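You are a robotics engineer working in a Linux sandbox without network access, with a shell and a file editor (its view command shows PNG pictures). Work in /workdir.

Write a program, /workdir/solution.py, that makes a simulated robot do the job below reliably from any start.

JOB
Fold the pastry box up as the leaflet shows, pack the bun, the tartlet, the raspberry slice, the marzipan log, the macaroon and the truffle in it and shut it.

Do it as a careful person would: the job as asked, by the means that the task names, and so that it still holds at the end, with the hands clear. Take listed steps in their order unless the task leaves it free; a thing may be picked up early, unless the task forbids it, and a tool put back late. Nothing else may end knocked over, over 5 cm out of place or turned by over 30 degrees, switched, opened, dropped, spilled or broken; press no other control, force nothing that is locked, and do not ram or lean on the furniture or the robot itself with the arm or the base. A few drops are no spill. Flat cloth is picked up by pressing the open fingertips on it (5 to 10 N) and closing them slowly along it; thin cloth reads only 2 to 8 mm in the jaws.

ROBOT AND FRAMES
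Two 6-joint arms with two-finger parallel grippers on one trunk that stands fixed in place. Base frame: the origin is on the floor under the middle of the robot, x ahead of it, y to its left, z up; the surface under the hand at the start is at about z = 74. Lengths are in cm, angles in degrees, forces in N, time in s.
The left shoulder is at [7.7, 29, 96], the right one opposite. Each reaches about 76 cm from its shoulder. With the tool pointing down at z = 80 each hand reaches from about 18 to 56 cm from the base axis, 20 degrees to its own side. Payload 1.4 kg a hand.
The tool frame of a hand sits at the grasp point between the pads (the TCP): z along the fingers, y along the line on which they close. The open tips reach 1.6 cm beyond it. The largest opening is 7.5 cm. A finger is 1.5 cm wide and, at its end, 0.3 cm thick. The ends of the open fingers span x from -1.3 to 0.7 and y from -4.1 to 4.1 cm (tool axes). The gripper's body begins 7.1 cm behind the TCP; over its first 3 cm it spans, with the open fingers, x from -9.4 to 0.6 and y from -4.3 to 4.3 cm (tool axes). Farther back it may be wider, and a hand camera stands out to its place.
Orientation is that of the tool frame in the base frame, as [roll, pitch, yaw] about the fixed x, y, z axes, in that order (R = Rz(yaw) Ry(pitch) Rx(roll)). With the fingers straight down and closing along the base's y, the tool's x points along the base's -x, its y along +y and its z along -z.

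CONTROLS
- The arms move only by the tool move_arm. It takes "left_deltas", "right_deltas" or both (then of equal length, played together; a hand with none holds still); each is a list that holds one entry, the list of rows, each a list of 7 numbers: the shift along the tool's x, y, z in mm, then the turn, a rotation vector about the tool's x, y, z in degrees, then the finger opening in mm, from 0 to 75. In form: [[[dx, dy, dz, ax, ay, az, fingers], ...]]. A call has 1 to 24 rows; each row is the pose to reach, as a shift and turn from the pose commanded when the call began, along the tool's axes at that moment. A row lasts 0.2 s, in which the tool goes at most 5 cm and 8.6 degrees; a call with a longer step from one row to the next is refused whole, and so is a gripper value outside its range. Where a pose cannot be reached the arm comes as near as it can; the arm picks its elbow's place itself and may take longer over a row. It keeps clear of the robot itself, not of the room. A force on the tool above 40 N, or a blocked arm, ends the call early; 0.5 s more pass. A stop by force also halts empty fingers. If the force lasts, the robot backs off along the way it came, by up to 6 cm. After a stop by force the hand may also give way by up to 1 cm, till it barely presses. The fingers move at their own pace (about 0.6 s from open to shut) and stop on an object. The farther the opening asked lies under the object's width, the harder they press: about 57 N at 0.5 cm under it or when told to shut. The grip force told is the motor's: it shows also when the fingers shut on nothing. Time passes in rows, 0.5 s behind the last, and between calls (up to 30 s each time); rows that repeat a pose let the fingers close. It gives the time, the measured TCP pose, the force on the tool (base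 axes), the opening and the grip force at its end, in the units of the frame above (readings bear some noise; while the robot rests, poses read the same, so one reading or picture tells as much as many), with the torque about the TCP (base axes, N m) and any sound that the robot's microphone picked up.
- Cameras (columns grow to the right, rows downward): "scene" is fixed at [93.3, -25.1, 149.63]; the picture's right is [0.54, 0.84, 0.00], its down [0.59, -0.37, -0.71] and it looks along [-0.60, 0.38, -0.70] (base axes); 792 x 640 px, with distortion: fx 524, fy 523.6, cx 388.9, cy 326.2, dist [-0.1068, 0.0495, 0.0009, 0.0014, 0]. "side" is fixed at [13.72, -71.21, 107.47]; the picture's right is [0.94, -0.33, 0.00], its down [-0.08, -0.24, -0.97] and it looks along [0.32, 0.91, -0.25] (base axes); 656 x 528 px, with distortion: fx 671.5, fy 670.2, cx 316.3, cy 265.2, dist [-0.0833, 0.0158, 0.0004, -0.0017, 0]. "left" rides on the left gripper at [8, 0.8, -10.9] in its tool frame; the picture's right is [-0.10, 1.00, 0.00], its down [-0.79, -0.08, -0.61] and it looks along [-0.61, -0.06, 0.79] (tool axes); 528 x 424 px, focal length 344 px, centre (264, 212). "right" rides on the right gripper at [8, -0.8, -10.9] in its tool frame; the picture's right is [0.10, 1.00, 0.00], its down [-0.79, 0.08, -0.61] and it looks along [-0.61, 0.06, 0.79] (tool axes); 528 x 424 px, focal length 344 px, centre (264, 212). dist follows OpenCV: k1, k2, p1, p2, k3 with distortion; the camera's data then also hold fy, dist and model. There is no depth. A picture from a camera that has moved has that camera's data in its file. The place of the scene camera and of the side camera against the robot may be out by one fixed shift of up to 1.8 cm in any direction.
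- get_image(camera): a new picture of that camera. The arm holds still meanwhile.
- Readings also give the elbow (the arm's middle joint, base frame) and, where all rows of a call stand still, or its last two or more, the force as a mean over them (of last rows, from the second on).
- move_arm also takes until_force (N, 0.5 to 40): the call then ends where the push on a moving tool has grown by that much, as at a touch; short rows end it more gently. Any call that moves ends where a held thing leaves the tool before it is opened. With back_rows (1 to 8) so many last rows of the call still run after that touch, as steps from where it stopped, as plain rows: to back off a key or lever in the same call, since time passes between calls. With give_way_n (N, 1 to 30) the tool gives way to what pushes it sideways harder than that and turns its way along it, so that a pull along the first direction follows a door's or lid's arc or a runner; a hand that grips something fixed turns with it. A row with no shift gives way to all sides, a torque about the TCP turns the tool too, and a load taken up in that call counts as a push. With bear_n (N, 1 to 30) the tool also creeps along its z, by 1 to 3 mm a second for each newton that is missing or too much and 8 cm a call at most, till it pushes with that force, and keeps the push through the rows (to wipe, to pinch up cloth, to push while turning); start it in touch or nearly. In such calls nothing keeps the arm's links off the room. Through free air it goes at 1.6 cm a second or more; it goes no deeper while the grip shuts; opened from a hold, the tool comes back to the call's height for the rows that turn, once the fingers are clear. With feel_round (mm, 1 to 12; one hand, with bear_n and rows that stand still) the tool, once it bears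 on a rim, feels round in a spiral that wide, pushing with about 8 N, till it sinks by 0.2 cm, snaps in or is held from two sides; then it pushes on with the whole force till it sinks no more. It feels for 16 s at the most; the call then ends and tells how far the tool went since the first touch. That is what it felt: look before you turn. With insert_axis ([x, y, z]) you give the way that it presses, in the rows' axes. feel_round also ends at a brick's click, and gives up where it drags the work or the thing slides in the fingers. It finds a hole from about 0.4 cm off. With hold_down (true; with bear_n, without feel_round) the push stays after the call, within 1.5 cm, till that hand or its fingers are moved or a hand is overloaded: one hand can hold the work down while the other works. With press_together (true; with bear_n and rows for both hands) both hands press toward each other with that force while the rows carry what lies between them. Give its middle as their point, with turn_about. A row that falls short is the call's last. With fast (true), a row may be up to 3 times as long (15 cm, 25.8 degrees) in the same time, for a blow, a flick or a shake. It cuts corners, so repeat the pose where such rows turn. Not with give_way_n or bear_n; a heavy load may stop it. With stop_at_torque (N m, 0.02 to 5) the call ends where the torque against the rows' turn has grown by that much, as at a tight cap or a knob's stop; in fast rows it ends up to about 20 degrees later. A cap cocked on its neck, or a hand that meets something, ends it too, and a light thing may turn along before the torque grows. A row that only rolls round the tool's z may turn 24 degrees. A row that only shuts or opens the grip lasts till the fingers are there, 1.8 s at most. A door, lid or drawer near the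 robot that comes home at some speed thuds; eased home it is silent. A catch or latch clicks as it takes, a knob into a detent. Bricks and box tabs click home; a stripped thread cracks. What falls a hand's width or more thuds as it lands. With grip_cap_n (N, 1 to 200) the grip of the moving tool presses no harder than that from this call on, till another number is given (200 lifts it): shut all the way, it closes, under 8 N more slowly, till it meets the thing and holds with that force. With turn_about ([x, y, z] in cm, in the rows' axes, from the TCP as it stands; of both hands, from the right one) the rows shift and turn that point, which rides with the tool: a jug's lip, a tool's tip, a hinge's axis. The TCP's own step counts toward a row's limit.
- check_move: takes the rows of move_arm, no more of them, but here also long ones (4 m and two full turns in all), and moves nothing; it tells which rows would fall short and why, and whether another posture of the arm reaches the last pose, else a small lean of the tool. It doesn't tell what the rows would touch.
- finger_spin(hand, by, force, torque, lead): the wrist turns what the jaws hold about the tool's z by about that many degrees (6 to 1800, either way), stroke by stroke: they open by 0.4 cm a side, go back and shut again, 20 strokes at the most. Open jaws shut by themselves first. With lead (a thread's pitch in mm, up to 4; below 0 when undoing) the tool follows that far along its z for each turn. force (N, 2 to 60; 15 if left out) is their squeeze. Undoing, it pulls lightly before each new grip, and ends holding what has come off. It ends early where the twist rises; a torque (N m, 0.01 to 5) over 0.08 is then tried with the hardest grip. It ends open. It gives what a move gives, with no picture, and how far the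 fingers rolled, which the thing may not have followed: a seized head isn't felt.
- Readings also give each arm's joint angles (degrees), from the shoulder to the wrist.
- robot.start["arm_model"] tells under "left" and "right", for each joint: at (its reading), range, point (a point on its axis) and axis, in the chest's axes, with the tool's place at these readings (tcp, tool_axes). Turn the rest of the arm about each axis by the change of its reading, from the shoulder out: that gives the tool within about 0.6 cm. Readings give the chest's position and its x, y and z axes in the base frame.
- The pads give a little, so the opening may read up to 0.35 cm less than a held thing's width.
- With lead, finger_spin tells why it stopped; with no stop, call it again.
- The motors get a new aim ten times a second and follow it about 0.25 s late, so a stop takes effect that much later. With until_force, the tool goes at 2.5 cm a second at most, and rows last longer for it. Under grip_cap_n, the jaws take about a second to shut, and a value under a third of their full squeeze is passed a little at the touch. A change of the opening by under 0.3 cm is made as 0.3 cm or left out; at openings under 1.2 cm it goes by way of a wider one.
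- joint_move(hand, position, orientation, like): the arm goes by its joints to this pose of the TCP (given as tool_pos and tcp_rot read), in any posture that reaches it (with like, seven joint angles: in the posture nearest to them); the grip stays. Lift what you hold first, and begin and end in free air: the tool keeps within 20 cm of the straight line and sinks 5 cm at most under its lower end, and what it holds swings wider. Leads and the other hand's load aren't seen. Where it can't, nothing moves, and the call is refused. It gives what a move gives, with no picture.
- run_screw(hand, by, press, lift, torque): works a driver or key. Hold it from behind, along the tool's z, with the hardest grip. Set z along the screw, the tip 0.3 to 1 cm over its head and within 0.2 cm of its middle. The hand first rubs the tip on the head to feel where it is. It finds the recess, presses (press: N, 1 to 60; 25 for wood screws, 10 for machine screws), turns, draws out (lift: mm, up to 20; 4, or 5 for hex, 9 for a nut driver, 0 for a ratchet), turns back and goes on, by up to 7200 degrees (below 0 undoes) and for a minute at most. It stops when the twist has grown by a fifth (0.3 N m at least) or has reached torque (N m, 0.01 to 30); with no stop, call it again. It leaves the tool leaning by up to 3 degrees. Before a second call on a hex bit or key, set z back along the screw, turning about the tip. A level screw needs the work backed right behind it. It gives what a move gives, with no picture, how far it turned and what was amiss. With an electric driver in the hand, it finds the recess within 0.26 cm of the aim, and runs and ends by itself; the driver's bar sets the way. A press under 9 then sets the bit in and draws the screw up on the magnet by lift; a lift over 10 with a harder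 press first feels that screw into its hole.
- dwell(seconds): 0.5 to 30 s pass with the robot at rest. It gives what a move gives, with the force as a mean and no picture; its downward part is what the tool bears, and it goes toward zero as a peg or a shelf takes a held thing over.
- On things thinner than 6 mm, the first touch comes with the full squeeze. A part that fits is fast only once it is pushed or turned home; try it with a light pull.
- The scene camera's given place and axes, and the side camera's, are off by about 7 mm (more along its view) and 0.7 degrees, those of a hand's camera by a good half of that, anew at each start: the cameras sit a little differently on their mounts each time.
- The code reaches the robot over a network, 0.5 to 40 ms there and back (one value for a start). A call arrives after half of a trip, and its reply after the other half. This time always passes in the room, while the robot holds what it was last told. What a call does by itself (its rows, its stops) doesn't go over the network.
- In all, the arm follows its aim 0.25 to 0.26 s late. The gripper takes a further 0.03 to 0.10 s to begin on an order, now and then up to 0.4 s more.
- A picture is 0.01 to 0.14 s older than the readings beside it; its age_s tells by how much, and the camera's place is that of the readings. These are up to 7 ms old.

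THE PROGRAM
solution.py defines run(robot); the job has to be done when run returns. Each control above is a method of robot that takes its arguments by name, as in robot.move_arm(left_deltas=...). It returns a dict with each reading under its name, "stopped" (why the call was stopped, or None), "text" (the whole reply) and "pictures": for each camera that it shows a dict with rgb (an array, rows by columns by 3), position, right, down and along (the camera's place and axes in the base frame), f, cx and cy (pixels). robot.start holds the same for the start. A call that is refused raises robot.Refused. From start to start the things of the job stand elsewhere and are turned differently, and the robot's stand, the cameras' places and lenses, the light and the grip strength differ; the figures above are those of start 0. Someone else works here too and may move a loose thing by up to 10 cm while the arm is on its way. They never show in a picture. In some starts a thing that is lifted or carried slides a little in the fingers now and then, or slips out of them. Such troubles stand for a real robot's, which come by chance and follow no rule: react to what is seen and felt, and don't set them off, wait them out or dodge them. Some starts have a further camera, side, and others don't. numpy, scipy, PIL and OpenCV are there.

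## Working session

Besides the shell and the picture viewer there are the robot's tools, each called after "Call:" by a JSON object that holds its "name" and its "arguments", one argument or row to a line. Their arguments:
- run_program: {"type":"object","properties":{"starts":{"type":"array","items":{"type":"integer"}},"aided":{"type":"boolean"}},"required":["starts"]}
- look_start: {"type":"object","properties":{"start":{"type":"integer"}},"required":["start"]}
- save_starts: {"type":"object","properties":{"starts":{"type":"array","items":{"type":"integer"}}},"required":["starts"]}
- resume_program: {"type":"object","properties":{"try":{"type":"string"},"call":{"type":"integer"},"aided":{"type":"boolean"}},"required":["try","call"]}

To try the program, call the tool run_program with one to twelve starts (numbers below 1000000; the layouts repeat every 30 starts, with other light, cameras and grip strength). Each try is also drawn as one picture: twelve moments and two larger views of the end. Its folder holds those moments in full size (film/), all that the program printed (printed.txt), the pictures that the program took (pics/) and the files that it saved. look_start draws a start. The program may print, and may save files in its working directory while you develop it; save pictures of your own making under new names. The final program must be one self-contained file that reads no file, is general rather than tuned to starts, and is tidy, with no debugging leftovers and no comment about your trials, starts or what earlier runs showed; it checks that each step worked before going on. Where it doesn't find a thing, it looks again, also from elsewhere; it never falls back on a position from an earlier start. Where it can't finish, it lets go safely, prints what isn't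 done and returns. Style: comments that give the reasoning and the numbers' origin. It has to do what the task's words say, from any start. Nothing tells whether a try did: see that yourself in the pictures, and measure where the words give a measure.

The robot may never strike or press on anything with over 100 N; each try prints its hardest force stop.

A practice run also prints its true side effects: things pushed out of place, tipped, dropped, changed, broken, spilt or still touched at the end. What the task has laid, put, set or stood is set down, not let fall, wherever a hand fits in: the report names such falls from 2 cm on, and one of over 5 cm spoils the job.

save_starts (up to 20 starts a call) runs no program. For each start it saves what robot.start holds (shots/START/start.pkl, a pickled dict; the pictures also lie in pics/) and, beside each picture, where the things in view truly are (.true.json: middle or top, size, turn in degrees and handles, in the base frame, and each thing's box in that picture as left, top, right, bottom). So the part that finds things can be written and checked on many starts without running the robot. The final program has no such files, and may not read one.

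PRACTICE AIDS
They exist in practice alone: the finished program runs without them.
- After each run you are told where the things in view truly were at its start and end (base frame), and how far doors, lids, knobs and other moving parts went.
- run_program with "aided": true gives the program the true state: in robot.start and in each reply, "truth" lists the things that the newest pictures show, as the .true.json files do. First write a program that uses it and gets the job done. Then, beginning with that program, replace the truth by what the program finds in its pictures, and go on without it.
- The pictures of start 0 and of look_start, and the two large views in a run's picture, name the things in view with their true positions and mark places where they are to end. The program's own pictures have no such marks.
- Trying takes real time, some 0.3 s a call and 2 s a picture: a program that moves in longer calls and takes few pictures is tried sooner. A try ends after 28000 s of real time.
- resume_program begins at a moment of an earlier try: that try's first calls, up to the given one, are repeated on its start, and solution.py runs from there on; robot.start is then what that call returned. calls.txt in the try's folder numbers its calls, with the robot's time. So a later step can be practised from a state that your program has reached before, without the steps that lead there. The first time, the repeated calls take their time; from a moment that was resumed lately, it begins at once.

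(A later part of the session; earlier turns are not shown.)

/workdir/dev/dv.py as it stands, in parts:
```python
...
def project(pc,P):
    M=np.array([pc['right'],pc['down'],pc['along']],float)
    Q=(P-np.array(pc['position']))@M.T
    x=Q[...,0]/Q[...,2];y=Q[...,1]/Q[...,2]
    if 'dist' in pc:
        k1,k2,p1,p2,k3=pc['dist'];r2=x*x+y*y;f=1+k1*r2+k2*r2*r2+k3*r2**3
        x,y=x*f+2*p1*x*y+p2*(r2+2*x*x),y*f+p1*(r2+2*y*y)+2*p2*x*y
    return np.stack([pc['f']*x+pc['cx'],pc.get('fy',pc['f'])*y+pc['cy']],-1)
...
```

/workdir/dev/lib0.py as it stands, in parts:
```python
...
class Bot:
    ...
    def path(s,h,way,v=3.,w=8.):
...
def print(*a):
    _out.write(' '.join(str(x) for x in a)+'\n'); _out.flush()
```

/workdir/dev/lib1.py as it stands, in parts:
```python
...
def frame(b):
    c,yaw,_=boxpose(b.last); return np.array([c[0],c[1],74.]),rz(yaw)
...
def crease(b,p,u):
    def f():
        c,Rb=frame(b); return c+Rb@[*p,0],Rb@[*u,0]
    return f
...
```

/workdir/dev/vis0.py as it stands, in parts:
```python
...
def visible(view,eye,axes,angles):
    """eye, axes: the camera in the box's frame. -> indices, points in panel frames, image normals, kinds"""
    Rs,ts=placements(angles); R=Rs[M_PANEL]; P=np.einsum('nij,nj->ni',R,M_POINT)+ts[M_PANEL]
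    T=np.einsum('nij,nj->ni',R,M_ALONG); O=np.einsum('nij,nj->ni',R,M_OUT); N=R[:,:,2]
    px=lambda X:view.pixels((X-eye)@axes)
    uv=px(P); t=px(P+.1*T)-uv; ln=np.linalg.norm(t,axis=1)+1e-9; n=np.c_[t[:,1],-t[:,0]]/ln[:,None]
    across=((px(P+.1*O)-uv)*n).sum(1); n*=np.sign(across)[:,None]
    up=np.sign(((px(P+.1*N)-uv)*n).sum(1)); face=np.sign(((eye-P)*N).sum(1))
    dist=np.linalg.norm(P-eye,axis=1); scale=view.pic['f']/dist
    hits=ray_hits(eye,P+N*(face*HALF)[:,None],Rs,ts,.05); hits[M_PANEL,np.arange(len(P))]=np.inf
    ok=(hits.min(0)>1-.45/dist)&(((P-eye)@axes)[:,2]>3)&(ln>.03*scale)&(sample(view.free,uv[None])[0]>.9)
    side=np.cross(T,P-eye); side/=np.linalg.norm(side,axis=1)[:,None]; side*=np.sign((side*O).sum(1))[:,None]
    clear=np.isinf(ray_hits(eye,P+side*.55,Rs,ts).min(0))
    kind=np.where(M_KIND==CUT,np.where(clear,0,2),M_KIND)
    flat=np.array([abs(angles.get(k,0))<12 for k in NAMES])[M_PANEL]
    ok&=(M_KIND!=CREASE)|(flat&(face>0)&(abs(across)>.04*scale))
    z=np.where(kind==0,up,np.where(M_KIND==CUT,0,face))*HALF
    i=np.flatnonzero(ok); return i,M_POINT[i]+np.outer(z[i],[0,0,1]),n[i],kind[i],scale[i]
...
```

```bash
cd /workdir
cat > src/00_head.py <<'E'
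"""Fold the pastry box, pack six pastries in it and shut it.

Units are cm, degrees, N and N m.  A hand's pose is that of the point midway between the ends of its
fingertips, in the base frame, as corrected by the calibration that the program makes at its start.
"""
from collections import namedtuple

import cv2
import numpy as np
from scipy.ndimage import distance_transform_edt
from scipy.sparse import coo_matrix
from scipy.sparse.csgraph import dijkstra
from scipy.spatial.transform import Rotation

TABLE = 74.0                      # the task's figure; the calibration takes up what it is out by
X, Y, UP = np.eye(3)
DOWN = np.diag([-1.0, 1.0, -1.0])  # the tool's axes with the fingers straight down


class Trouble(Exception):
    """A step went wrong in a way that another attempt may mend."""


class GiveUp(Exception):
    """The job can't be finished."""


def unit(v):
    v = np.asarray(v, float)
    return v / np.linalg.norm(v)


def turn(axis, degrees):
    return cv2.Rodrigues(np.radians(degrees) * np.asarray(axis, float))[0]


def turn_vector(R):
    return Rotation.from_matrix(R).as_rotvec(degrees=True)


def yaw_turns(degrees):
    """Turns about the vertical, for an array of angles."""
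    c, s = np.cos(np.radians(degrees)), np.sin(np.radians(degrees))
    o = np.zeros_like(c)
    return np.stack([c, -s, o, s, c, o, o, o, o + 1], -1).reshape(np.shape(c) + (3, 3))


def sin(degrees):
    return np.sin(np.radians(degrees))


def cos(degrees):
    return np.cos(np.radians(degrees))


def wrap(degrees):
    return (degrees + 180) % 360 - 180


def grid(*axes):
    """All combinations of the given values, one to a row."""
    return np.stack(np.meshgrid(*axes, indexing="ij"), -1).reshape(-1, len(axes))


def pointing_down(closing):
    """The tool's axes with the fingers straight down, closing along the given level direction."""
    y = unit(closing)
    return np.column_stack([np.cross(y, -UP), y, -UP])


E
cat > src/10_arm.py <<'E'
# ---------------------------------------------------------------------------------------- the arms

# Link sizes are those of the robot's arm model.  The arm is a turret, three parallel pitch joints
# and a two-joint wrist; the fingertips lie 4.4 cm off the last joint's axis.
UPPER_ARM, FOREARM, WRIST_DROP = 26.4, np.array([24.5, 0, 6.0]), 7.4
WRIST_TO_TIP = np.array([4.4, 0, 18.23])
TCP_TO_TIP = np.array([0, 0, 1.6])
STRETCH = 51.3                                         # shoulder to pitch joint, just short of straight
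STIFFNESS = np.array([80, 80, 80, 10, 10, 10.0])       # N m/rad: joint lag against the force read

# The left hand's camera in the tool frame (from the tips); the right one is its mirror image.
CAMERA_PLACE = np.array([8.01, 0.79, -12.54])
CAMERA_AXES = np.array([[-.0975, .9952, 0], [-.7869, -.077, -.6122], [-.6093, -.0598, .7907]]).T

# What the calibration seeks, and how large each part is apt to be: six joint offsets, a shift of
# the arm's foot, and a shift and a turn of the camera on its mount.
CALIBRATION_SPREAD = np.array([.5, .7, .7, 3, 2, 4, 1.5, 1.5, .8, .4, .4, .4, .4, .4, .4])

# A pose to reach with an opening in cm, and the force (acting at a point) and moment that the hand
# is to exert there.
Step = namedtuple("Step", "tip R opening force at moment", defaults=(None, None, None))


def chain(foot, q):
    """Tip pose, joint axes and points on them, for the joint angles q."""
    R = turn(UP, q[0])
    p = foot + R @ (2 * X)
    axes, points = [UP], [foot]
    for angle, link in zip(q[1:4], (UPPER_ARM * UP, FOREARM, -WRIST_DROP * UP)):
        axes.append(R[:, 1])
        points.append(p)
        R = R @ turn(Y, angle)
        p = p + R @ link
    axes.append(R[:, 0])
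    R = R @ turn(X, q[4])
    axes.append(R[:, 2])
    R = R @ turn(UP, q[5]) @ DOWN
    return p + R @ WRIST_TO_TIP, R, np.array(axes), np.array(points + [p, p])


def solve_chain(foot, tip, R):
    """Joint angles for tip poses (arrays of them, too) and the stretch that they ask of the arm."""
    w = tip - R @ WRIST_TO_TIP - foot
    turret = np.degrees(np.arctan2(w[..., 1], w[..., 0]))
    M = yaw_turns(-turret) @ R @ DOWN
    pitch = np.degrees(np.arctan2(M[..., 0, 2], M[..., 2, 2]))
    sway = np.degrees(np.arcsin(np.clip(-M[..., 1, 2], -1, 1)))
    spin = np.degrees(np.arctan2(M[..., 1, 0], M[..., 1, 1]))
    out = np.hypot(w[..., 0], w[..., 1]) - 2 + WRIST_DROP * sin(pitch)
    up = w[..., 2] + WRIST_DROP * cos(pitch)
    stretch, fore = np.hypot(out, up), np.linalg.norm(FOREARM)
    bend = np.arccos(np.clip((stretch ** 2 - UPPER_ARM ** 2 - fore ** 2) / (2 * UPPER_ARM * fore), -1, 1))
    shoulder = np.degrees(np.arctan2(out, up) - np.arctan2(fore * np.sin(bend), UPPER_ARM + fore * np.cos(bend)))
    elbow = np.degrees(bend - np.arctan2(FOREARM[0], FOREARM[2]))
    return np.stack([turret, shoulder, elbow, pitch - shoulder - elbow, sway, spin], -1), stretch


class Arm:
    """One arm: its readings, its calibration and the pose that it was last told."""

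    def __init__(self, side, start):
        self.side = side
        sign = 1 if side == "left" else -1
        self.foot = np.array([6, 30 * sign, 95.99])
        self.camera_place = CAMERA_PLACE * [1, sign, 1]
        self.camera_axes = CAMERA_AXES * np.outer([1, sign, 1], [sign, 1, 1])
        self.calibration = np.zeros(15)
        self.read(start)
        self.aim = self.read_pose
        self.aim_opening = min(self.opening, 7.5)

    def read(self, reply):
        get = lambda name: reply[f"{self.side}_{name}"]
        R = Rotation.from_euler("xyz", get("tcp_rot"), degrees=True).as_matrix()
        self.read_pose = np.array(get("tool_pos")), R
        self.joints = solve_chain(self.foot, self.read_pose[0] + R @ TCP_TO_TIP, R)[0]
        self.opening, self.grip, self.force = get("opening"), get("grasp_force"), np.array(get("force"))

    def pose(self, joints=None, calibration=None):
        c = self.calibration if calibration is None else calibration
        return chain(self.foot + c[6:9], (self.joints if joints is None else joints) + c[:6])[:2]

    def camera(self, joints=None, calibration=None):
        c = self.calibration if calibration is None else calibration
        tip, R = self.pose(joints, c)
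        return tip + R @ (self.camera_place + c[9:12]), R @ turn(c[12:], 1) @ self.camera_axes

    def joints_for(self, tip, R):
        q, stretch = solve_chain(self.foot + self.calibration[6:9], tip, R)
        return q - self.calibration[:6], stretch

    def margin(self, tip, R):
        """How far poses lie within the arm's range, in degrees (1 cm of stretch counts as 4)."""
        q, stretch = self.joints_for(tip, R)
        return np.min([4 * (STRETCH - stretch), -2 - q[..., 3], 178 + q[..., 3], 85 - q[..., 2],
                       88 - abs(q[..., 4]), 118 - abs(q[..., 5])], axis=0)

    def command(self, step):
        """The TCP pose to ask for.  The joints are springs, so a force is had by aiming each joint
        beyond its place by the torque that the force needs there."""
        q = self.joints_for(step.tip, step.R)[0]
        if step.force is not None:
            _, _, axes, points = chain(self.foot + self.calibration[6:9], q + self.calibration[:6])
            at = step.tip if step.at is None else step.at
            torque = np.cross(axes, at - points) @ step.force / 100
            if step.moment is not None:
                torque = torque + axes @ step.moment
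            q = q + np.degrees(torque / STIFFNESS)
        tip, R = chain(self.foot, q)[:2]
        return tip - R @ TCP_TO_TIP, R

    def rows(self, steps, pace):
        """Steps cut into rows; a pace of 1 is just under the limit of 5 cm and 8.6 degrees a row."""
        (p0, R0), rows = self.aim, []
        for step in steps:
            p, R = self.command(step)
            change = turn_vector(R0.T @ R)
            count = int(max(np.linalg.norm(p - p0) / 4.7, np.linalg.norm(change) / 8.2) / pace) + 1
            rows += [(p0 + (p - p0) * k / count, R0 @ turn(change, k / count), step.opening)
                     for k in range(1, count + 1)]
            p0, R0 = p, R
        return rows


class Body:
    """Both arms, and the calls that move them."""

    def __init__(self, robot):
        self.robot = robot
        self.left, self.right = Arm("left", robot.start), Arm("right", robot.start)
        self.heard = ""

    def take(self, reply):
        self.left.read(reply)
        self.right.read(reply)
        self.heard += reply["text"]
        return reply

    def move(self, arm, steps, pace=0.7, **options):
        """Runs one arm through the steps.  A stop or a pose out of reach is Trouble."""
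        rows = arm.rows(steps, pace)
        for first in range(0, len(rows), 24):
            part, (p0, R0) = rows[first:first + 24], arm.aim
            deltas = [[*map(float, 10 * R0.T @ (p - p0)), *map(float, turn_vector(R0.T @ R)),
                       float(np.clip(10 * opening, 0, 75))] for p, R, opening in part]
            reply = self.take(self.robot.move_arm(**{arm.side + "_deltas": [deltas]}, **options))
            arm.aim, arm.aim_opening = part[-1][:2], part[-1][2]
            short = "out of reach" in reply["text"]
            if reply["stopped"] or short:
                arm.aim = arm.read_pose
                raise Trouble(reply["stopped"] or f"the {arm.side} hand fell short of a pose")

    def wait(self, seconds):
        self.take(self.robot.dwell(seconds=seconds))

    def travel(self, arm, goal, height=11.0, **options):
        """To a pose by way of a safe height over the table.  The wrist joints go straight to their
        new angles, so that the last one unwinds the way that it can."""
        (tip, R), level = arm.pose(), TABLE + height
        over = lambda p: np.array([p[0], p[1], max(p[2], level)])
        q0, q1 = arm.joints_for(over(tip), R)[0], arm.joints_for(over(goal.tip), goal.R)[0]
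        count = int(max(np.abs(q1 - q0).max() / 5.5, np.linalg.norm(goal.tip - tip) / 3.5)) + 1
        steps = [Step(over(tip), R, arm.aim_opening)]
        for share in np.arange(1, count + 1) / count:
            p, R = arm.pose(q0 + (q1 - q0) * share)
            steps.append(Step(over(p), R, goal.opening))
        self.move(arm, steps + [goal], pace=1, **options)


E
cat > src/20_model.py <<'E'
# ----------------------------------------------------------------------------------------- the box

# The blank as measured in the hand cameras' pictures.  Its frame lies in the middle of the base,
# halfway through the 0.3 cm card, with y toward the lid.
HALF_CARD = 0.15
Panel = namedtuple("Panel", "parent crease outward outline")


def mirrored(points):
    return [(-x, y) for x, y in points[::-1]]


def symmetric(*points):
    return list(points) + mirrored(points)


PANELS = {
    "base": Panel(None, (0, 0), (0, 1), symmetric((9.15, -8.15), (9.15, 8.15))),
    "front wall": Panel("base", (0, -8.15), (0, -1), symmetric((9.27, -12.96), (9.27, -8.15))),
    "wall top": Panel("front wall", (0, -12.96), (0, -1), symmetric((8.85, -13.64), (8.85, -12.96))),
    "inner wall": Panel("wall top", (0, -13.64), (0, -1), symmetric((8.6, -18.33), (8.85, -13.64))),
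    "back wall": Panel("base", (0, 8.15), (0, 1), symmetric((9.15, 8.15), (9.15, 12.95))),
    "lid": Panel("back wall", (0, 12.95), (0, 1), symmetric((8.67, 12.95), (8.67, 28.3))),
    "lid flap": Panel("lid", (0, 28.3), (0, 1), symmetric((8.15, 28.3), (7.07, 32.27))),
}
for _name, _sign, _flip in (("right", 1, list), ("left", -1, mirrored)):
    PANELS[_name + " side"] = Panel("base", (9.15 * _sign, 0), (_sign, 0), _flip(
        [(9.15, -7.82), (13.95, -7.82), (13.95, 7.82), (9.15, 7.82)]))
    PANELS[_name + " front ear"] = Panel(_name + " side", (11.6 * _sign, -7.82), (0, -1), _flip(
        [(9.45, -7.82), (9.45, -13.82), (12.8, -13.82), (13.77, -11.8), (13.77, -7.82)]))
    PANELS[_name + " back ear"] = Panel(_name + " side", (11.6 * _sign, 7.82), (0, 1), _flip(
        [(13.77, 7.82), (13.77, 11.3), (12.8, 13.32), (9.45, 13.32), (9.45, 7.82)]))
    PANELS[_name + " lid wing"] = Panel("lid", (8.67 * _sign, 21.9), (_sign, 0), _flip(
        [(8.67, 13.6), (9.5, 13.75), (10.4, 14.5), (11.65, 15.95), (12.63, 17.9), (12.63, 25.95), (8.67, 27.65)]))
NAMES = list(PANELS)
CUT, CREASE, SLOT = range(3)


def crease_of(name):
    """A point on a panel's crease, the direction into the panel and the axis that folds it up."""
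    point, outward = (np.array([*v, 0.0]) for v in PANELS[name][1:3])
    return point, outward, np.cross(outward, UP)


def placements(angles):
    """Each panel's turn and shift from where it lies in the flat blank."""
    placed = {"base": (np.eye(3), np.zeros(3))}
    for name in NAMES[1:]:
        point, _, axis = crease_of(name)
        R, (parent_R, parent_t) = turn(axis, angles[name]), placed[PANELS[name].parent]
        placed[name] = parent_R @ R, parent_t + parent_R @ (point - R @ point)
    return tuple(np.array([placed[name][k] for name in NAMES]) for k in (0, 1))


def make_marks(spacing=0.6):
    """Points along all that shows as a line: cut edges, creases and the two slots."""
    def on_crease(name, q):
        point, outward, axis = (v[:2] for v in crease_of(name))
        along = np.array(PANELS[name].outline) @ axis
        return abs((q - point) @ outward) < 1e-6 and along.min() <= q @ axis <= along.max()

    lines = [(0, SLOT, (x - 1.6, -7.53), (x + 1.6, -7.53)) for x in (-5, 5)]
    for index, (name, panel) in enumerate(PANELS.items()):
        for a, b in zip(panel.outline, panel.outline[1:] + panel.outline[:1]):
            middle = np.add(a, b) / 2
            if panel.parent and on_crease(name, middle):
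                if name not in ("wall top", "inner wall"):    # these two blur into one broad line
                    lines.append((index, CREASE, a, b))
            elif not any(PANELS[other].parent == name and on_crease(other, middle) for other in NAMES):
                lines.append((index, CUT, a, b))
    rows = []
    for index, kind, a, b in lines:
        a, b = np.array([*a, 0.0]), np.array([*b, 0.0])
        count = int(np.linalg.norm(b - a) / spacing)
        rows += [[index, kind, *(a + (b - a) * (k + 0.5) / count), *unit(b - a)] for k in range(count)]
    rows = np.array(rows)
    return rows[:, 0].astype(int), rows[:, 1].astype(int), rows[:, 2:5], rows[:, 5:8]


def half_planes(outline):
    corners = np.array(outline)
    sides = np.roll(corners, -1, 0) - corners
    normals = np.c_[sides[:, 1], -sides[:, 0]] / np.linalg.norm(sides, axis=1)[:, None]
    return normals, (normals * corners).sum(1)


MARK_PANEL, MARK_KIND, MARK_POINT, MARK_ALONG = make_marks()
BOUNDS = [half_planes(panel.outline) for panel in PANELS.values()]


def ray_hits(eye, points, turns, shifts):
    """At what share of the way from the eye to each point each panel is met (inf where it isn't)."""
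    shares = np.full((len(NAMES), len(points)), np.inf)
    for index, (normals, limits) in enumerate(BOUNDS):
        start, ways = (eye - shifts[index]) @ turns[index], (points - eye) @ turns[index]
        share = -start[2] / np.where(abs(ways[:, 2]) < 1e-9, 1e-9, ways[:, 2])
        inside = ((start[:2] + share[:, None] * ways[:, :2]) @ normals.T - limits).max(1) < 0.05
        shares[index] = np.where(inside & (share > 0), share, np.inf)
    return shares


class Box:
    """Where the box is believed to be (x, y, yaw) and how far each crease is folded."""

    def __init__(self, place, angles=None):
        self.place = np.array(place, float)
        self.angles = dict(angles or dict.fromkeys(NAMES, 0.0))

    def copy(self):
        return Box(self.place, self.angles)

    @property
    def R(self):
        return turn(UP, self.place[2])

    @property
    def origin(self):
        return np.array([*self.place[:2], TABLE + HALF_CARD])

    def point(self, local):
        return self.origin + np.asarray(local, float) @ self.R.T

    def step(self, step):
        """A step given in the box's frame, in the base frame."""
        turned = lambda v: None if v is None else self.R @ v
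        return Step(self.point(step.tip), self.R @ step.R, step.opening, turned(step.force),
                    None if step.at is None else self.point(step.at), turned(step.moment))

    def marks(self, points=MARK_POINT, panels=MARK_PANEL):
        """Points of the flat blank, where the folds have taken them (in the box's frame)."""
        turns, shifts = placements(self.angles)
        return np.einsum("nij,nj->ni", turns[panels], points) + shifts[panels]


E
cat > src/30_vision.py <<'E'
# ---------------------------------------------------------------------------------- seeing the box

OUTLINE, FAINT, BUSY = range(3)      # how a mark shows: card against table, a crease, card on card
Marks = namedtuple("Marks", "points panels normals looks scale outward")
Fit = namedtuple("Fit", "box eye axes information support count")


def sample(image, pixels):
    pixels = pixels.astype(np.float32)
    return cv2.remap(image, pixels[..., 0], pixels[..., 1], cv2.INTER_LINEAR, borderValue=0)


class View:
    """A picture with its camera, and the three maps that the box is found by."""

    def __init__(self, picture, arm=None):
        self.picture, self.rgb = picture, picture["rgb"]
        self.free = np.ones(self.rgb.shape[:2], np.float32)
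        if arm:
            self.eye, self.axes = arm.camera()
            self.joints = arm.joints
            self.mask_hand(arm)
        else:
            self.eye = np.array(picture["position"], float)
            u, _, vt = np.linalg.svd(np.array([picture[k] for k in ("right", "down", "along")], float).T)
            self.axes = u @ vt                            # the given axes are rounded
        image = self.rgb.astype(np.float32) + 4
        smooth = cv2.GaussianBlur(image, (0, 0), 0.9)
        # log(red / blue) ignores light and shade; card stands about 0.27 above the table in it.
        self.tan = np.log(smooth[..., 0] / smooth[..., 2])
        self.light = np.log(cv2.GaussianBlur(image.mean(2), (0, 0), 0.6))
        # The flutes in a cut edge show as dark dashes, which make the picture busy there.
        slopes = cv2.Sobel(self.light, -1, 1, 0) ** 2 + cv2.Sobel(self.light, -1, 0, 1) ** 2
        self.busy = np.sqrt(cv2.GaussianBlur(slopes, (0, 0), 1.3)) / 8

    def mask_hand(self, arm):
        """Leaves out the hand's own fingers (wedges, 3 cm thick at the root) and its body."""
        mask = np.zeros(self.free.shape, np.uint8)
        mask[int(0.77 * len(mask)):] = 1
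        tip, R = arm.pose()
        for sign in (1, -1):
            finger = np.array([(.7, 0, 0), (-.6, 0, 0), (.7, .3, 0), (-.6, .3, 0), (.7, 0, -8.6), (.7, 2.8, -8.6),
                               (.7, 2.8, -6.9), (-9.4, 0, -6.9), (-9.4, 2.8, -6.9)])
            finger[:, 1] = sign * (finger[:, 1] + arm.opening / 2)
            cv2.fillConvexPoly(mask, cv2.convexHull(np.int32(self.project(tip + finger @ R.T))), 1)
        self.free = 1 - cv2.dilate(mask, np.ones((17, 17), np.uint8)).astype(np.float32)

    def pixels(self, Q):
        """Pixels of points given in the camera's own axes."""
        depth, p = np.maximum(Q[..., 2], 1e-3), self.picture
        x, y = Q[..., 0] / depth, Q[..., 1] / depth
        if "dist" in p:
            k1, k2, p1, p2, k3 = p["dist"]
            r2 = np.minimum(x * x + y * y, 1.3)           # the polynomial holds only within the picture
            gain = 1 + r2 * (k1 + r2 * (k2 + r2 * k3))
            x, y = x * gain + 2 * p1 * x * y + p2 * (r2 + 2 * x * x), y * gain + p1 * (r2 + 2 * y * y) + 2 * p2 * x * y
        return np.stack([p["f"] * x + p["cx"] - 0.5, p.get("fy", p["f"]) * y + p["cy"] - 0.5], -1)

    def project(self, points):
        return self.pixels((points - self.eye) @ self.axes)


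def visible_marks(view, box, eye, axes):
    """The box's marks that this camera sees, and what each should look like from there."""
    eye, axes = (eye - box.origin) @ box.R, box.R.T @ axes
    turns, shifts = placements(box.angles)
    R, P = turns[MARK_PANEL], box.marks()
    along, normal = np.einsum("nij,nj->ni", R, MARK_ALONG), R[:, :, 2]
    outward = np.cross(along, normal)
    project = lambda points: view.pixels((points - eye) @ axes)
    uv, distance = project(P), np.linalg.norm(P - eye, axis=1)
    scale = view.picture["f"] / distance                                   # pixels to the cm
    run = project(P + 0.1 * along) - uv
    length = np.linalg.norm(run, axis=1) + 1e-9
    normals = np.c_[run[:, 1], -run[:, 0]] / length[:, None]
    across = ((project(P + 0.1 * outward) - uv) * normals).sum(1)
    normals *= np.where(across < 0, -1, 1)[:, None]
    facing = np.sign(((eye - P) * normal).sum(1))

    hits = ray_hits(eye, P + normal * (facing * HALF_CARD)[:, None], turns, shifts)
    hits[MARK_PANEL, np.arange(len(P))] = np.inf
    seen = (hits.min(0) > 1 - 0.45 / distance) & (length > 0.03 * scale) & (sample(view.free, uv[None])[0] > 0.9)
    flat = np.array([abs(box.angles[name]) < 12 for name in NAMES])[MARK_PANEL]
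    seen &= (MARK_KIND != CREASE) | (flat & (facing > 0) & (abs(across) > 0.04 * scale))

    # An edge is an outline where a ray passing just outside it meets no other panel.
    beside = np.cross(along, P - eye)
    beside *= (np.sign((beside * outward).sum(1)) / np.linalg.norm(beside, axis=1))[:, None]
    alone = np.isinf(ray_hits(eye, P + 0.6 * beside, turns, shifts).min(0))
    looks = np.where(MARK_KIND == CUT, np.where(alone, OUTLINE, BUSY), np.where(MARK_KIND == CREASE, FAINT, BUSY))
    outer_face = np.sign(((project(P + 0.1 * normal) - uv) * normals).sum(1))
    lift = HALF_CARD * np.where(looks == OUTLINE, outer_face, np.where(MARK_KIND == CUT, 0, facing))
    points = MARK_POINT + np.outer(lift, UP)
    return Marks(*(a[seen] for a in (points, MARK_PANEL, normals, looks, scale, beside)))


def line_evidence(view, uv, marks, reach):
    """How much each pixel within reach along each mark's normal looks like that mark, 0 to 1."""
    pad = 9
    offsets = np.arange(-reach - pad, reach + pad + 1)
    line = uv[:, None] + offsets[None, :, None] * marks.normals[:, None]
    sideways = (0.12 * marks.scale[:, None] * np.c_[-marks.normals[:, 1], marks.normals[:, 0]])[:, None]
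    strip = lambda image: sum(sample(image, line + k * sideways) for k in range(-2, 3)) / 5
    at = lambda a, k: a[:, pad + k:a.shape[1] - pad + k]

    tan, busy, light = strip(view.tan), strip(view.busy), cv2.blur(strip(view.light), (3, 1))
    step = (at(tan, -2) + at(tan, -1) / 2 - at(tan, 1) / 2 - at(tan, 2)) / 1.5
    width = np.clip(np.round(0.4 * marks.scale), 2, 7).astype(int)[:, None]      # half a crease's width
    columns = np.arange(pad, len(offsets) - pad)[None]
    dip = np.minimum(*(np.take_along_axis(light, columns + s * width, 1) for s in (1, -1))) - at(light, 0)
    dashes = at(busy, 0) - np.minimum(at(busy, -5), at(busy, 5)) / 2
    # Each is scaled by about half of what a true line gives; a dip over 0.2 is a slot, not a crease.
    strength = np.choose(marks.looks[:, None], [step / 0.15, np.where(dip < 0.2, dip / 0.06, 0), dashes / 0.045])
    strength = (np.maximum(strength, 0) ** 2).astype(np.float32)
    peak = cv2.dilate(strength, np.ones((1, 7), np.uint8))
    free = cv2.erode(strip(view.free), np.ones((1, 7), np.uint8))
    return strength ** 2 / ((1 + peak) * (peak + 1e-6)) * (at(free, 0) > 0.95)


def nearest_line(evidence, blur):
    """The offset of the line within about `blur` pixels of each mark, and the trust in it."""
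    offsets = np.arange(evidence.shape[1]) - evidence.shape[1] // 2
    weights = evidence * np.exp(-0.5 * (offsets / blur) ** 2)
    total = weights.sum(1)
    return (weights * offsets).sum(1) / (total + 1e-9), total / (total + 0.35 + 0.02 * blur)


def fit_box(view, box, loose=(), play=(0.12, 0.3), blurs=(7, 5, 3.5, 2.5, 2, 1.5, 1.5), roam=2.0):
    """Draws the box's marks onto the lines in a picture.  It varies the box's place (by about
    `roam` cm), the loose creases and, by `play` (cm, degrees), the camera."""
    spread = np.r_[[roam, roam, 3 * roam], np.repeat(play, 3), np.full(len(loose), 15.0)]
    pivot = view.eye + 16 * view.axes[:, 2]               # about the fingertips

    def varied(x):
        other = Box(box.place + x[:3], box.angles)
        other.angles.update({name: box.angles[name] + change for name, change in zip(loose, x[9:])})
        R = turn(x[6:9], 1)
        return other, pivot + x[3:6] + R @ (view.eye - pivot), R @ view.axes

    def pixels(x):
        other, eye, axes = varied(x)
        return view.pixels((other.point(other.marks(marks.points, marks.panels)) - eye) @ axes)

    x = np.zeros(len(spread))
    for blur in blurs:
        marks = visible_marks(view, *varied(x))
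        if len(marks.points) < 20:
            return Fit(box, view.eye, view.axes, None, 0.0, 0)
        uv = pixels(x)
        offsets, trust = nearest_line(line_evidence(view, uv, marks, int(3 * blur) + 1), blur)
        J = np.array([((pixels(x + 0.01 * e) - uv) * marks.normals).sum(1) / 0.01 for e in np.eye(len(x))]).T
        weights = trust * np.array([1, 0.5, 0.4])[marks.looks] / (2 * blur ** 2)
        information = J.T @ (J * weights[:, None])
        x = x + np.linalg.solve(information + np.diag(spread ** -2), J.T @ (weights * offsets) - x / spread ** 2)
    return Fit(*varied(x), information, float((trust > 0.4).mean()), len(trust))


def score_box(view, box, eye, axes, blur=1.8):
    """Marks that find their line count for a guess and those that don't against it."""
    marks = visible_marks(view, box, eye, axes)
    if not len(marks.points):
        return 0.0
    uv = view.pixels((box.point(box.marks(marks.points, marks.panels)) - eye) @ axes)
    return float((nearest_line(line_evidence(view, uv, marks, 5), blur)[1] - 0.3).sum())


def search_box(view, box, span, swing, pitch, keep=3):
    """The likeliest places within span (cm) and swing (degrees), on a grid of that pitch: those where
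    card colour lies inside the box's outline and table colour outside it."""
    overhead = View.__new__(View)
    overhead.__dict__.update(picture={"f": 100.0, "cx": 200, "cy": 200}, free=np.ones((400, 400), np.float32))
    eye = view.eye if swing < 90 else box.origin + 100 * UP
    along = unit(box.point(7 * Y) - eye)
    right = unit(np.cross(along, X + Y / 3))
    marks = visible_marks(overhead, box, eye, np.column_stack([right, np.cross(along, right), along]))
    chosen = np.flatnonzero(marks.looks == OUTLINE)[::max(1, int(1.5 * pitch))]
    P, out = box.marks(marks.points, marks.panels)[chosen], marks.outward[chosen] * 0.9 * pitch
    shifts = grid(*[np.arange(-span, span + 0.01, pitch)] * 2, [0.0]).astype(np.float32)
    yaws, scores = box.place[2] + np.arange(-swing, swing + 0.01, 3 * pitch), []
    for yaw in yaws:
        inner, outer = (view.project((box.origin + (P + s * out) @ turn(UP, yaw).T).astype(np.float32) + shifts[:, None])
                        for s in (-1, 1))
        step = sample(view.tan, inner) - sample(view.tan, outer)
        shade = sample(view.light, inner) - sample(view.light, outer)
        like = np.exp(-((step - 0.28) / 0.14) ** 2) * (shade > -0.9) * (shade < 0.25)
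        scores.append(((like - 0.25) * sample(view.free, inner) * sample(view.free, outer)).sum(1))
    scores, places = np.array(scores), []
    for _ in range(keep):
        i, k = np.unravel_index(scores.argmax(), scores.shape)
        places.append([*(box.place[:2] + shifts[k, :2]), yaws[i]])
        scores[np.ix_(abs(wrap(yaws - yaws[i])) < 8 * pitch, abs(shifts - shifts[k]).max(1) < 2.5 * pitch)] = -np.inf
    return places


def find_box(view, box, span, swing, pitch, **options):
    """The best fit from the likeliest places."""
    fits = [fit_box(view, Box(place, box.angles), **options) for place in search_box(view, box, span, swing, pitch)]
    return max(fits, key=lambda fit: fit.count * (fit.support - 0.5))


E
cat > dev/off.py <<'E'
# offline: real modules + helpers
import sys,glob,json,pickle,time,os
exec(''.join(open(f).read() for f in sorted(glob.glob('/workdir/src/*.py'))))
np.set_printoptions(precision=2, suppress=True, linewidth=170)
if os.path.exists('/tmp/m.png'): os.remove('/tmp/m.png')
def start(s): return pickle.load(open(f'/workdir/shots/{s}/start.pkl','rb'))
def truths(s):
    T={}
    for f in glob.glob(f'/workdir/shots/{s}/pics/*.true.json'):
        for t in json.load(open(f))['things']: T[t['name']]=t
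    return T
def tile(ims,cols,f=1.,name='/tmp/m.png'):
    H=max(i.shape[0] for i in ims); W=max(i.shape[1] for i in ims); ims=[np.pad(i,((0,H-i.shape[0]),(0,W-i.shape[1]),(0,0))) for i in ims]
    ims=[cv2.resize(i,None,fx=f,fy=f,interpolation=cv2.INTER_AREA) for i in ims]; ims+=[ims[0]*0]*(-len(ims)%cols)
    cv2.imwrite(name,np.vstack([np.hstack(ims[i:i+cols]) for i in range(0,len(ims),cols)])[...,::-1])
exec(open('/workdir/dev/draw.py').read())
E
cat > dev/draw.py <<'E'
def draw(view,fit,text=''):
    im=view.rgb.copy(); im[(cv2.morphologyEx(view.free,cv2.MORPH_GRADIENT,np.ones((2,2)))>0)]=(255,255,0)
    m=visible_marks(view,fit.box,fit.eye,fit.axes)
    if len(m.points):
        uv=view.pixels((fit.box.point(fit.box.marks(m.points,m.panels))-fit.eye)@fit.axes); w=nearest_line(line_evidence(view,uv,m,5),1.5)[1]
        for (u,v),k,t in zip(uv,m.looks,w): cv2.circle(im,(int(u*8+4),int(v*8+4)),9,[(0,200,0),(0,120,255),(0,255,255)][k] if t>.4 else (255,0,0),-1,8,3)
    for c,t in(((0,0,0),3),((255,255,255),1)): cv2.putText(im,f'{text} {fit.support:.2f} {fit.count}',(4,im.shape[0]-8),0,.5,c,t)
    return im
E
python - <<'E'
exec(open('/workdir/dev/off.py').read())
for s in range(30):
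    st=start(s); T=truths(s)['pastry box']; t0=time.time(); tr=np.array([*T['centre'][:2],T['yaw']])
    v=View(st['pictures']['scene']); f=find_box(v,Box((42,15,0)),30,180,1.5,play=(.7,.8)); t1=time.time()
    a=Arm('left',st); v2=View(st['pictures']['left'],a); g=find_box(v2,f.box,5,10,.7,play=(1,3))
    e=f.box.place-tr; e[2]=wrap(e[2]); e2=g.box.place-tr; e2[2]=wrap(e2[2])
    print(s,e,'%.2f %d %.1fs'%(f.support,f.count,t1-t0),e2,'%.2f %d %.1fs'%(g.support,g.count,time.time()-t1),a.pose()[0])
E
```

```text
0 [-0.25 -0.64  0.19] 0.80 560 1.5s [-0.93 -1.6   4.36] 0.93 230 0.2s [30.97 12.47 93.74]
1 [-1.48  0.19  0.96] 0.76 560 1.5s [-0.18  0.21  1.42] 0.85 303 0.2s [33.41 21.16 97.64]
2 [ 1.15 -0.43  0.71] 0.79 560 1.5s [-0.8   0.01  2.28] 0.86 368 0.2s [27.14  3.77 93.7 ]
3 [-0.44 -0.38  0.33] 0.73 560 1.6s [ 0.9  -0.13 -3.34] 0.88 343 0.3s [32.41 22.34 93.61]
4 [-0.48 -0.02 -0.2 ] 0.60 560 1.5s [ 0.46  0.06 -1.47] 0.93 353 0.3s [30.99 11.92 98.18]
5 [-1.05 -1.72  0.1 ] 0.96 560 1.6s [ 1.14  0.74 -1.24] 0.90 309 0.2s [31.96  8.28 93.71]
6 [-0.42  1.04  0.62] 0.89 560 1.6s [ 0.6  -0.94 -6.57] 0.87 304 0.2s [31.9   9.54 93.7 ]
7 [-1.15  0.01 -0.36] 0.89 560 1.5s [-0.12  0.13 -1.61] 0.89 209 0.2s [26.86  5.23 93.76]
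8 [ 1.21 -0.75  0.45] 0.63 560 1.5s [-0.01  0.14  1.6 ] 0.97 284 0.2s [34.56 18.96 93.66]
9 [-0.49 -0.03  0.04] 0.82 560 1.4s [-0.61 -0.48  5.28] 0.93 282 0.2s [27.1   2.86 96.11]
10 [-1.96  0.76 -0.47] 0.69 560 1.5s [ 0.21  0.24 -1.13] 0.91 360 0.2s [32.22 22.55 93.52]
11 [-2.43  0.81  0.15] 0.70 560 1.5s [-0.13 -1.6  -1.18] 0.93 228 0.2s [27.39  0.29 93.83]
12 [0.36 0.61 0.51] 0.66 560 1.5s [ 0.41  0.1  -2.39] 0.95 304 0.2s [37.99 18.4  93.66]
13 [ 0.71  0.8  -0.8 ] 0.69 560 1.4s [-0.29 -1.49  1.49] 0.83 280 0.2s [32.42  8.13 93.83]
14 [ 0.07 -0.4   0.08] 0.71 560 1.6s [-0.03  0.81  1.08] 0.96 344 0.2s [35.62 21.35 93.7 ]
15 [-0.6  -1.07  0.01] 0.72 560 1.6s [-0.64  1.44  4.65] 0.88 336 0.2s [30.61 13.54 93.61]
16 [-0.8   0.98  0.02] 0.83 560 1.5s [ 0.42 -0.32 -1.31] 0.89 228 0.2s [31.61 10.58 93.76]
17 [-1.3  -0.09  0.68] 0.65 560 1.5s [-1.47  1.59  3.71] 0.89 271 0.2s [31.08 11.87 93.65]
18 [-0.65 -0.5  -0.19] 0.82 560 1.5s [0.01 0.43 0.01] 0.91 337 0.2s [26.79 -4.83 93.89]
19 [ 1.84 -1.25 -0.12] 0.88 560 1.4s [ 0.66 -1.05 -3.31] 0.87 343 0.2s [31.09 11.85 93.75]
20 [2.3  1.11 0.55] 0.71 560 1.5s [ 0.86 -0.76 -0.85] 0.91 323 0.2s [31.73 10.47 93.63]
21 [ 2.17 -0.93  0.66] 0.83 560 1.4s [ 0.26 -0.17  0.01] 0.96 217 0.2s [36.6  21.17 93.7 ]
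22 [ 0.04 -0.09 -0.33] 0.90 560 1.4s [ 0.43 -0.94  0.65] 0.92 363 0.2s [26.64  5.77 99.48]
23 [ 0.19 -0.47 -0.34] 0.75 560 1.4s [-0.99  0.13  3.85] 0.89 381 0.2s [30.62 13.13 95.71]
24 [ 0.66 -1.1  -0.55] 0.76 560 1.4s [-0.51  0.09 -0.92] 0.87 220 0.2s [32.21 22.9  98.35]
25 [-0.48 -0.17  0.11] 0.85 560 1.3s [ 1.8  -1.8  -5.41] 0.91 328 0.2s [31.95  9.3  93.8 ]
26 [0.95 0.58 0.15] 0.79 560 1.4s [-0.35  0.03  2.52] 0.93 372 0.2s [29.93 14.81 98.89]
27 [-1.16  0.22  0.11] 0.84 560 1.4s [ 0.74 -0.45 -1.25] 0.93 320 0.2s [32.25  8.26 93.68]
28 [-0.67 -0.97 -0.29] 0.70 560 1.4s [-0.03  0.8  -0.13] 0.89 352 0.2s [30.05 14.64 97.17]
29 [-1.29 -0.12 -0.52] 0.71 560 1.4s [-0.63 -0.21  3.38] 0.90 309 0.2s [31.53 10.83 93.66]
```

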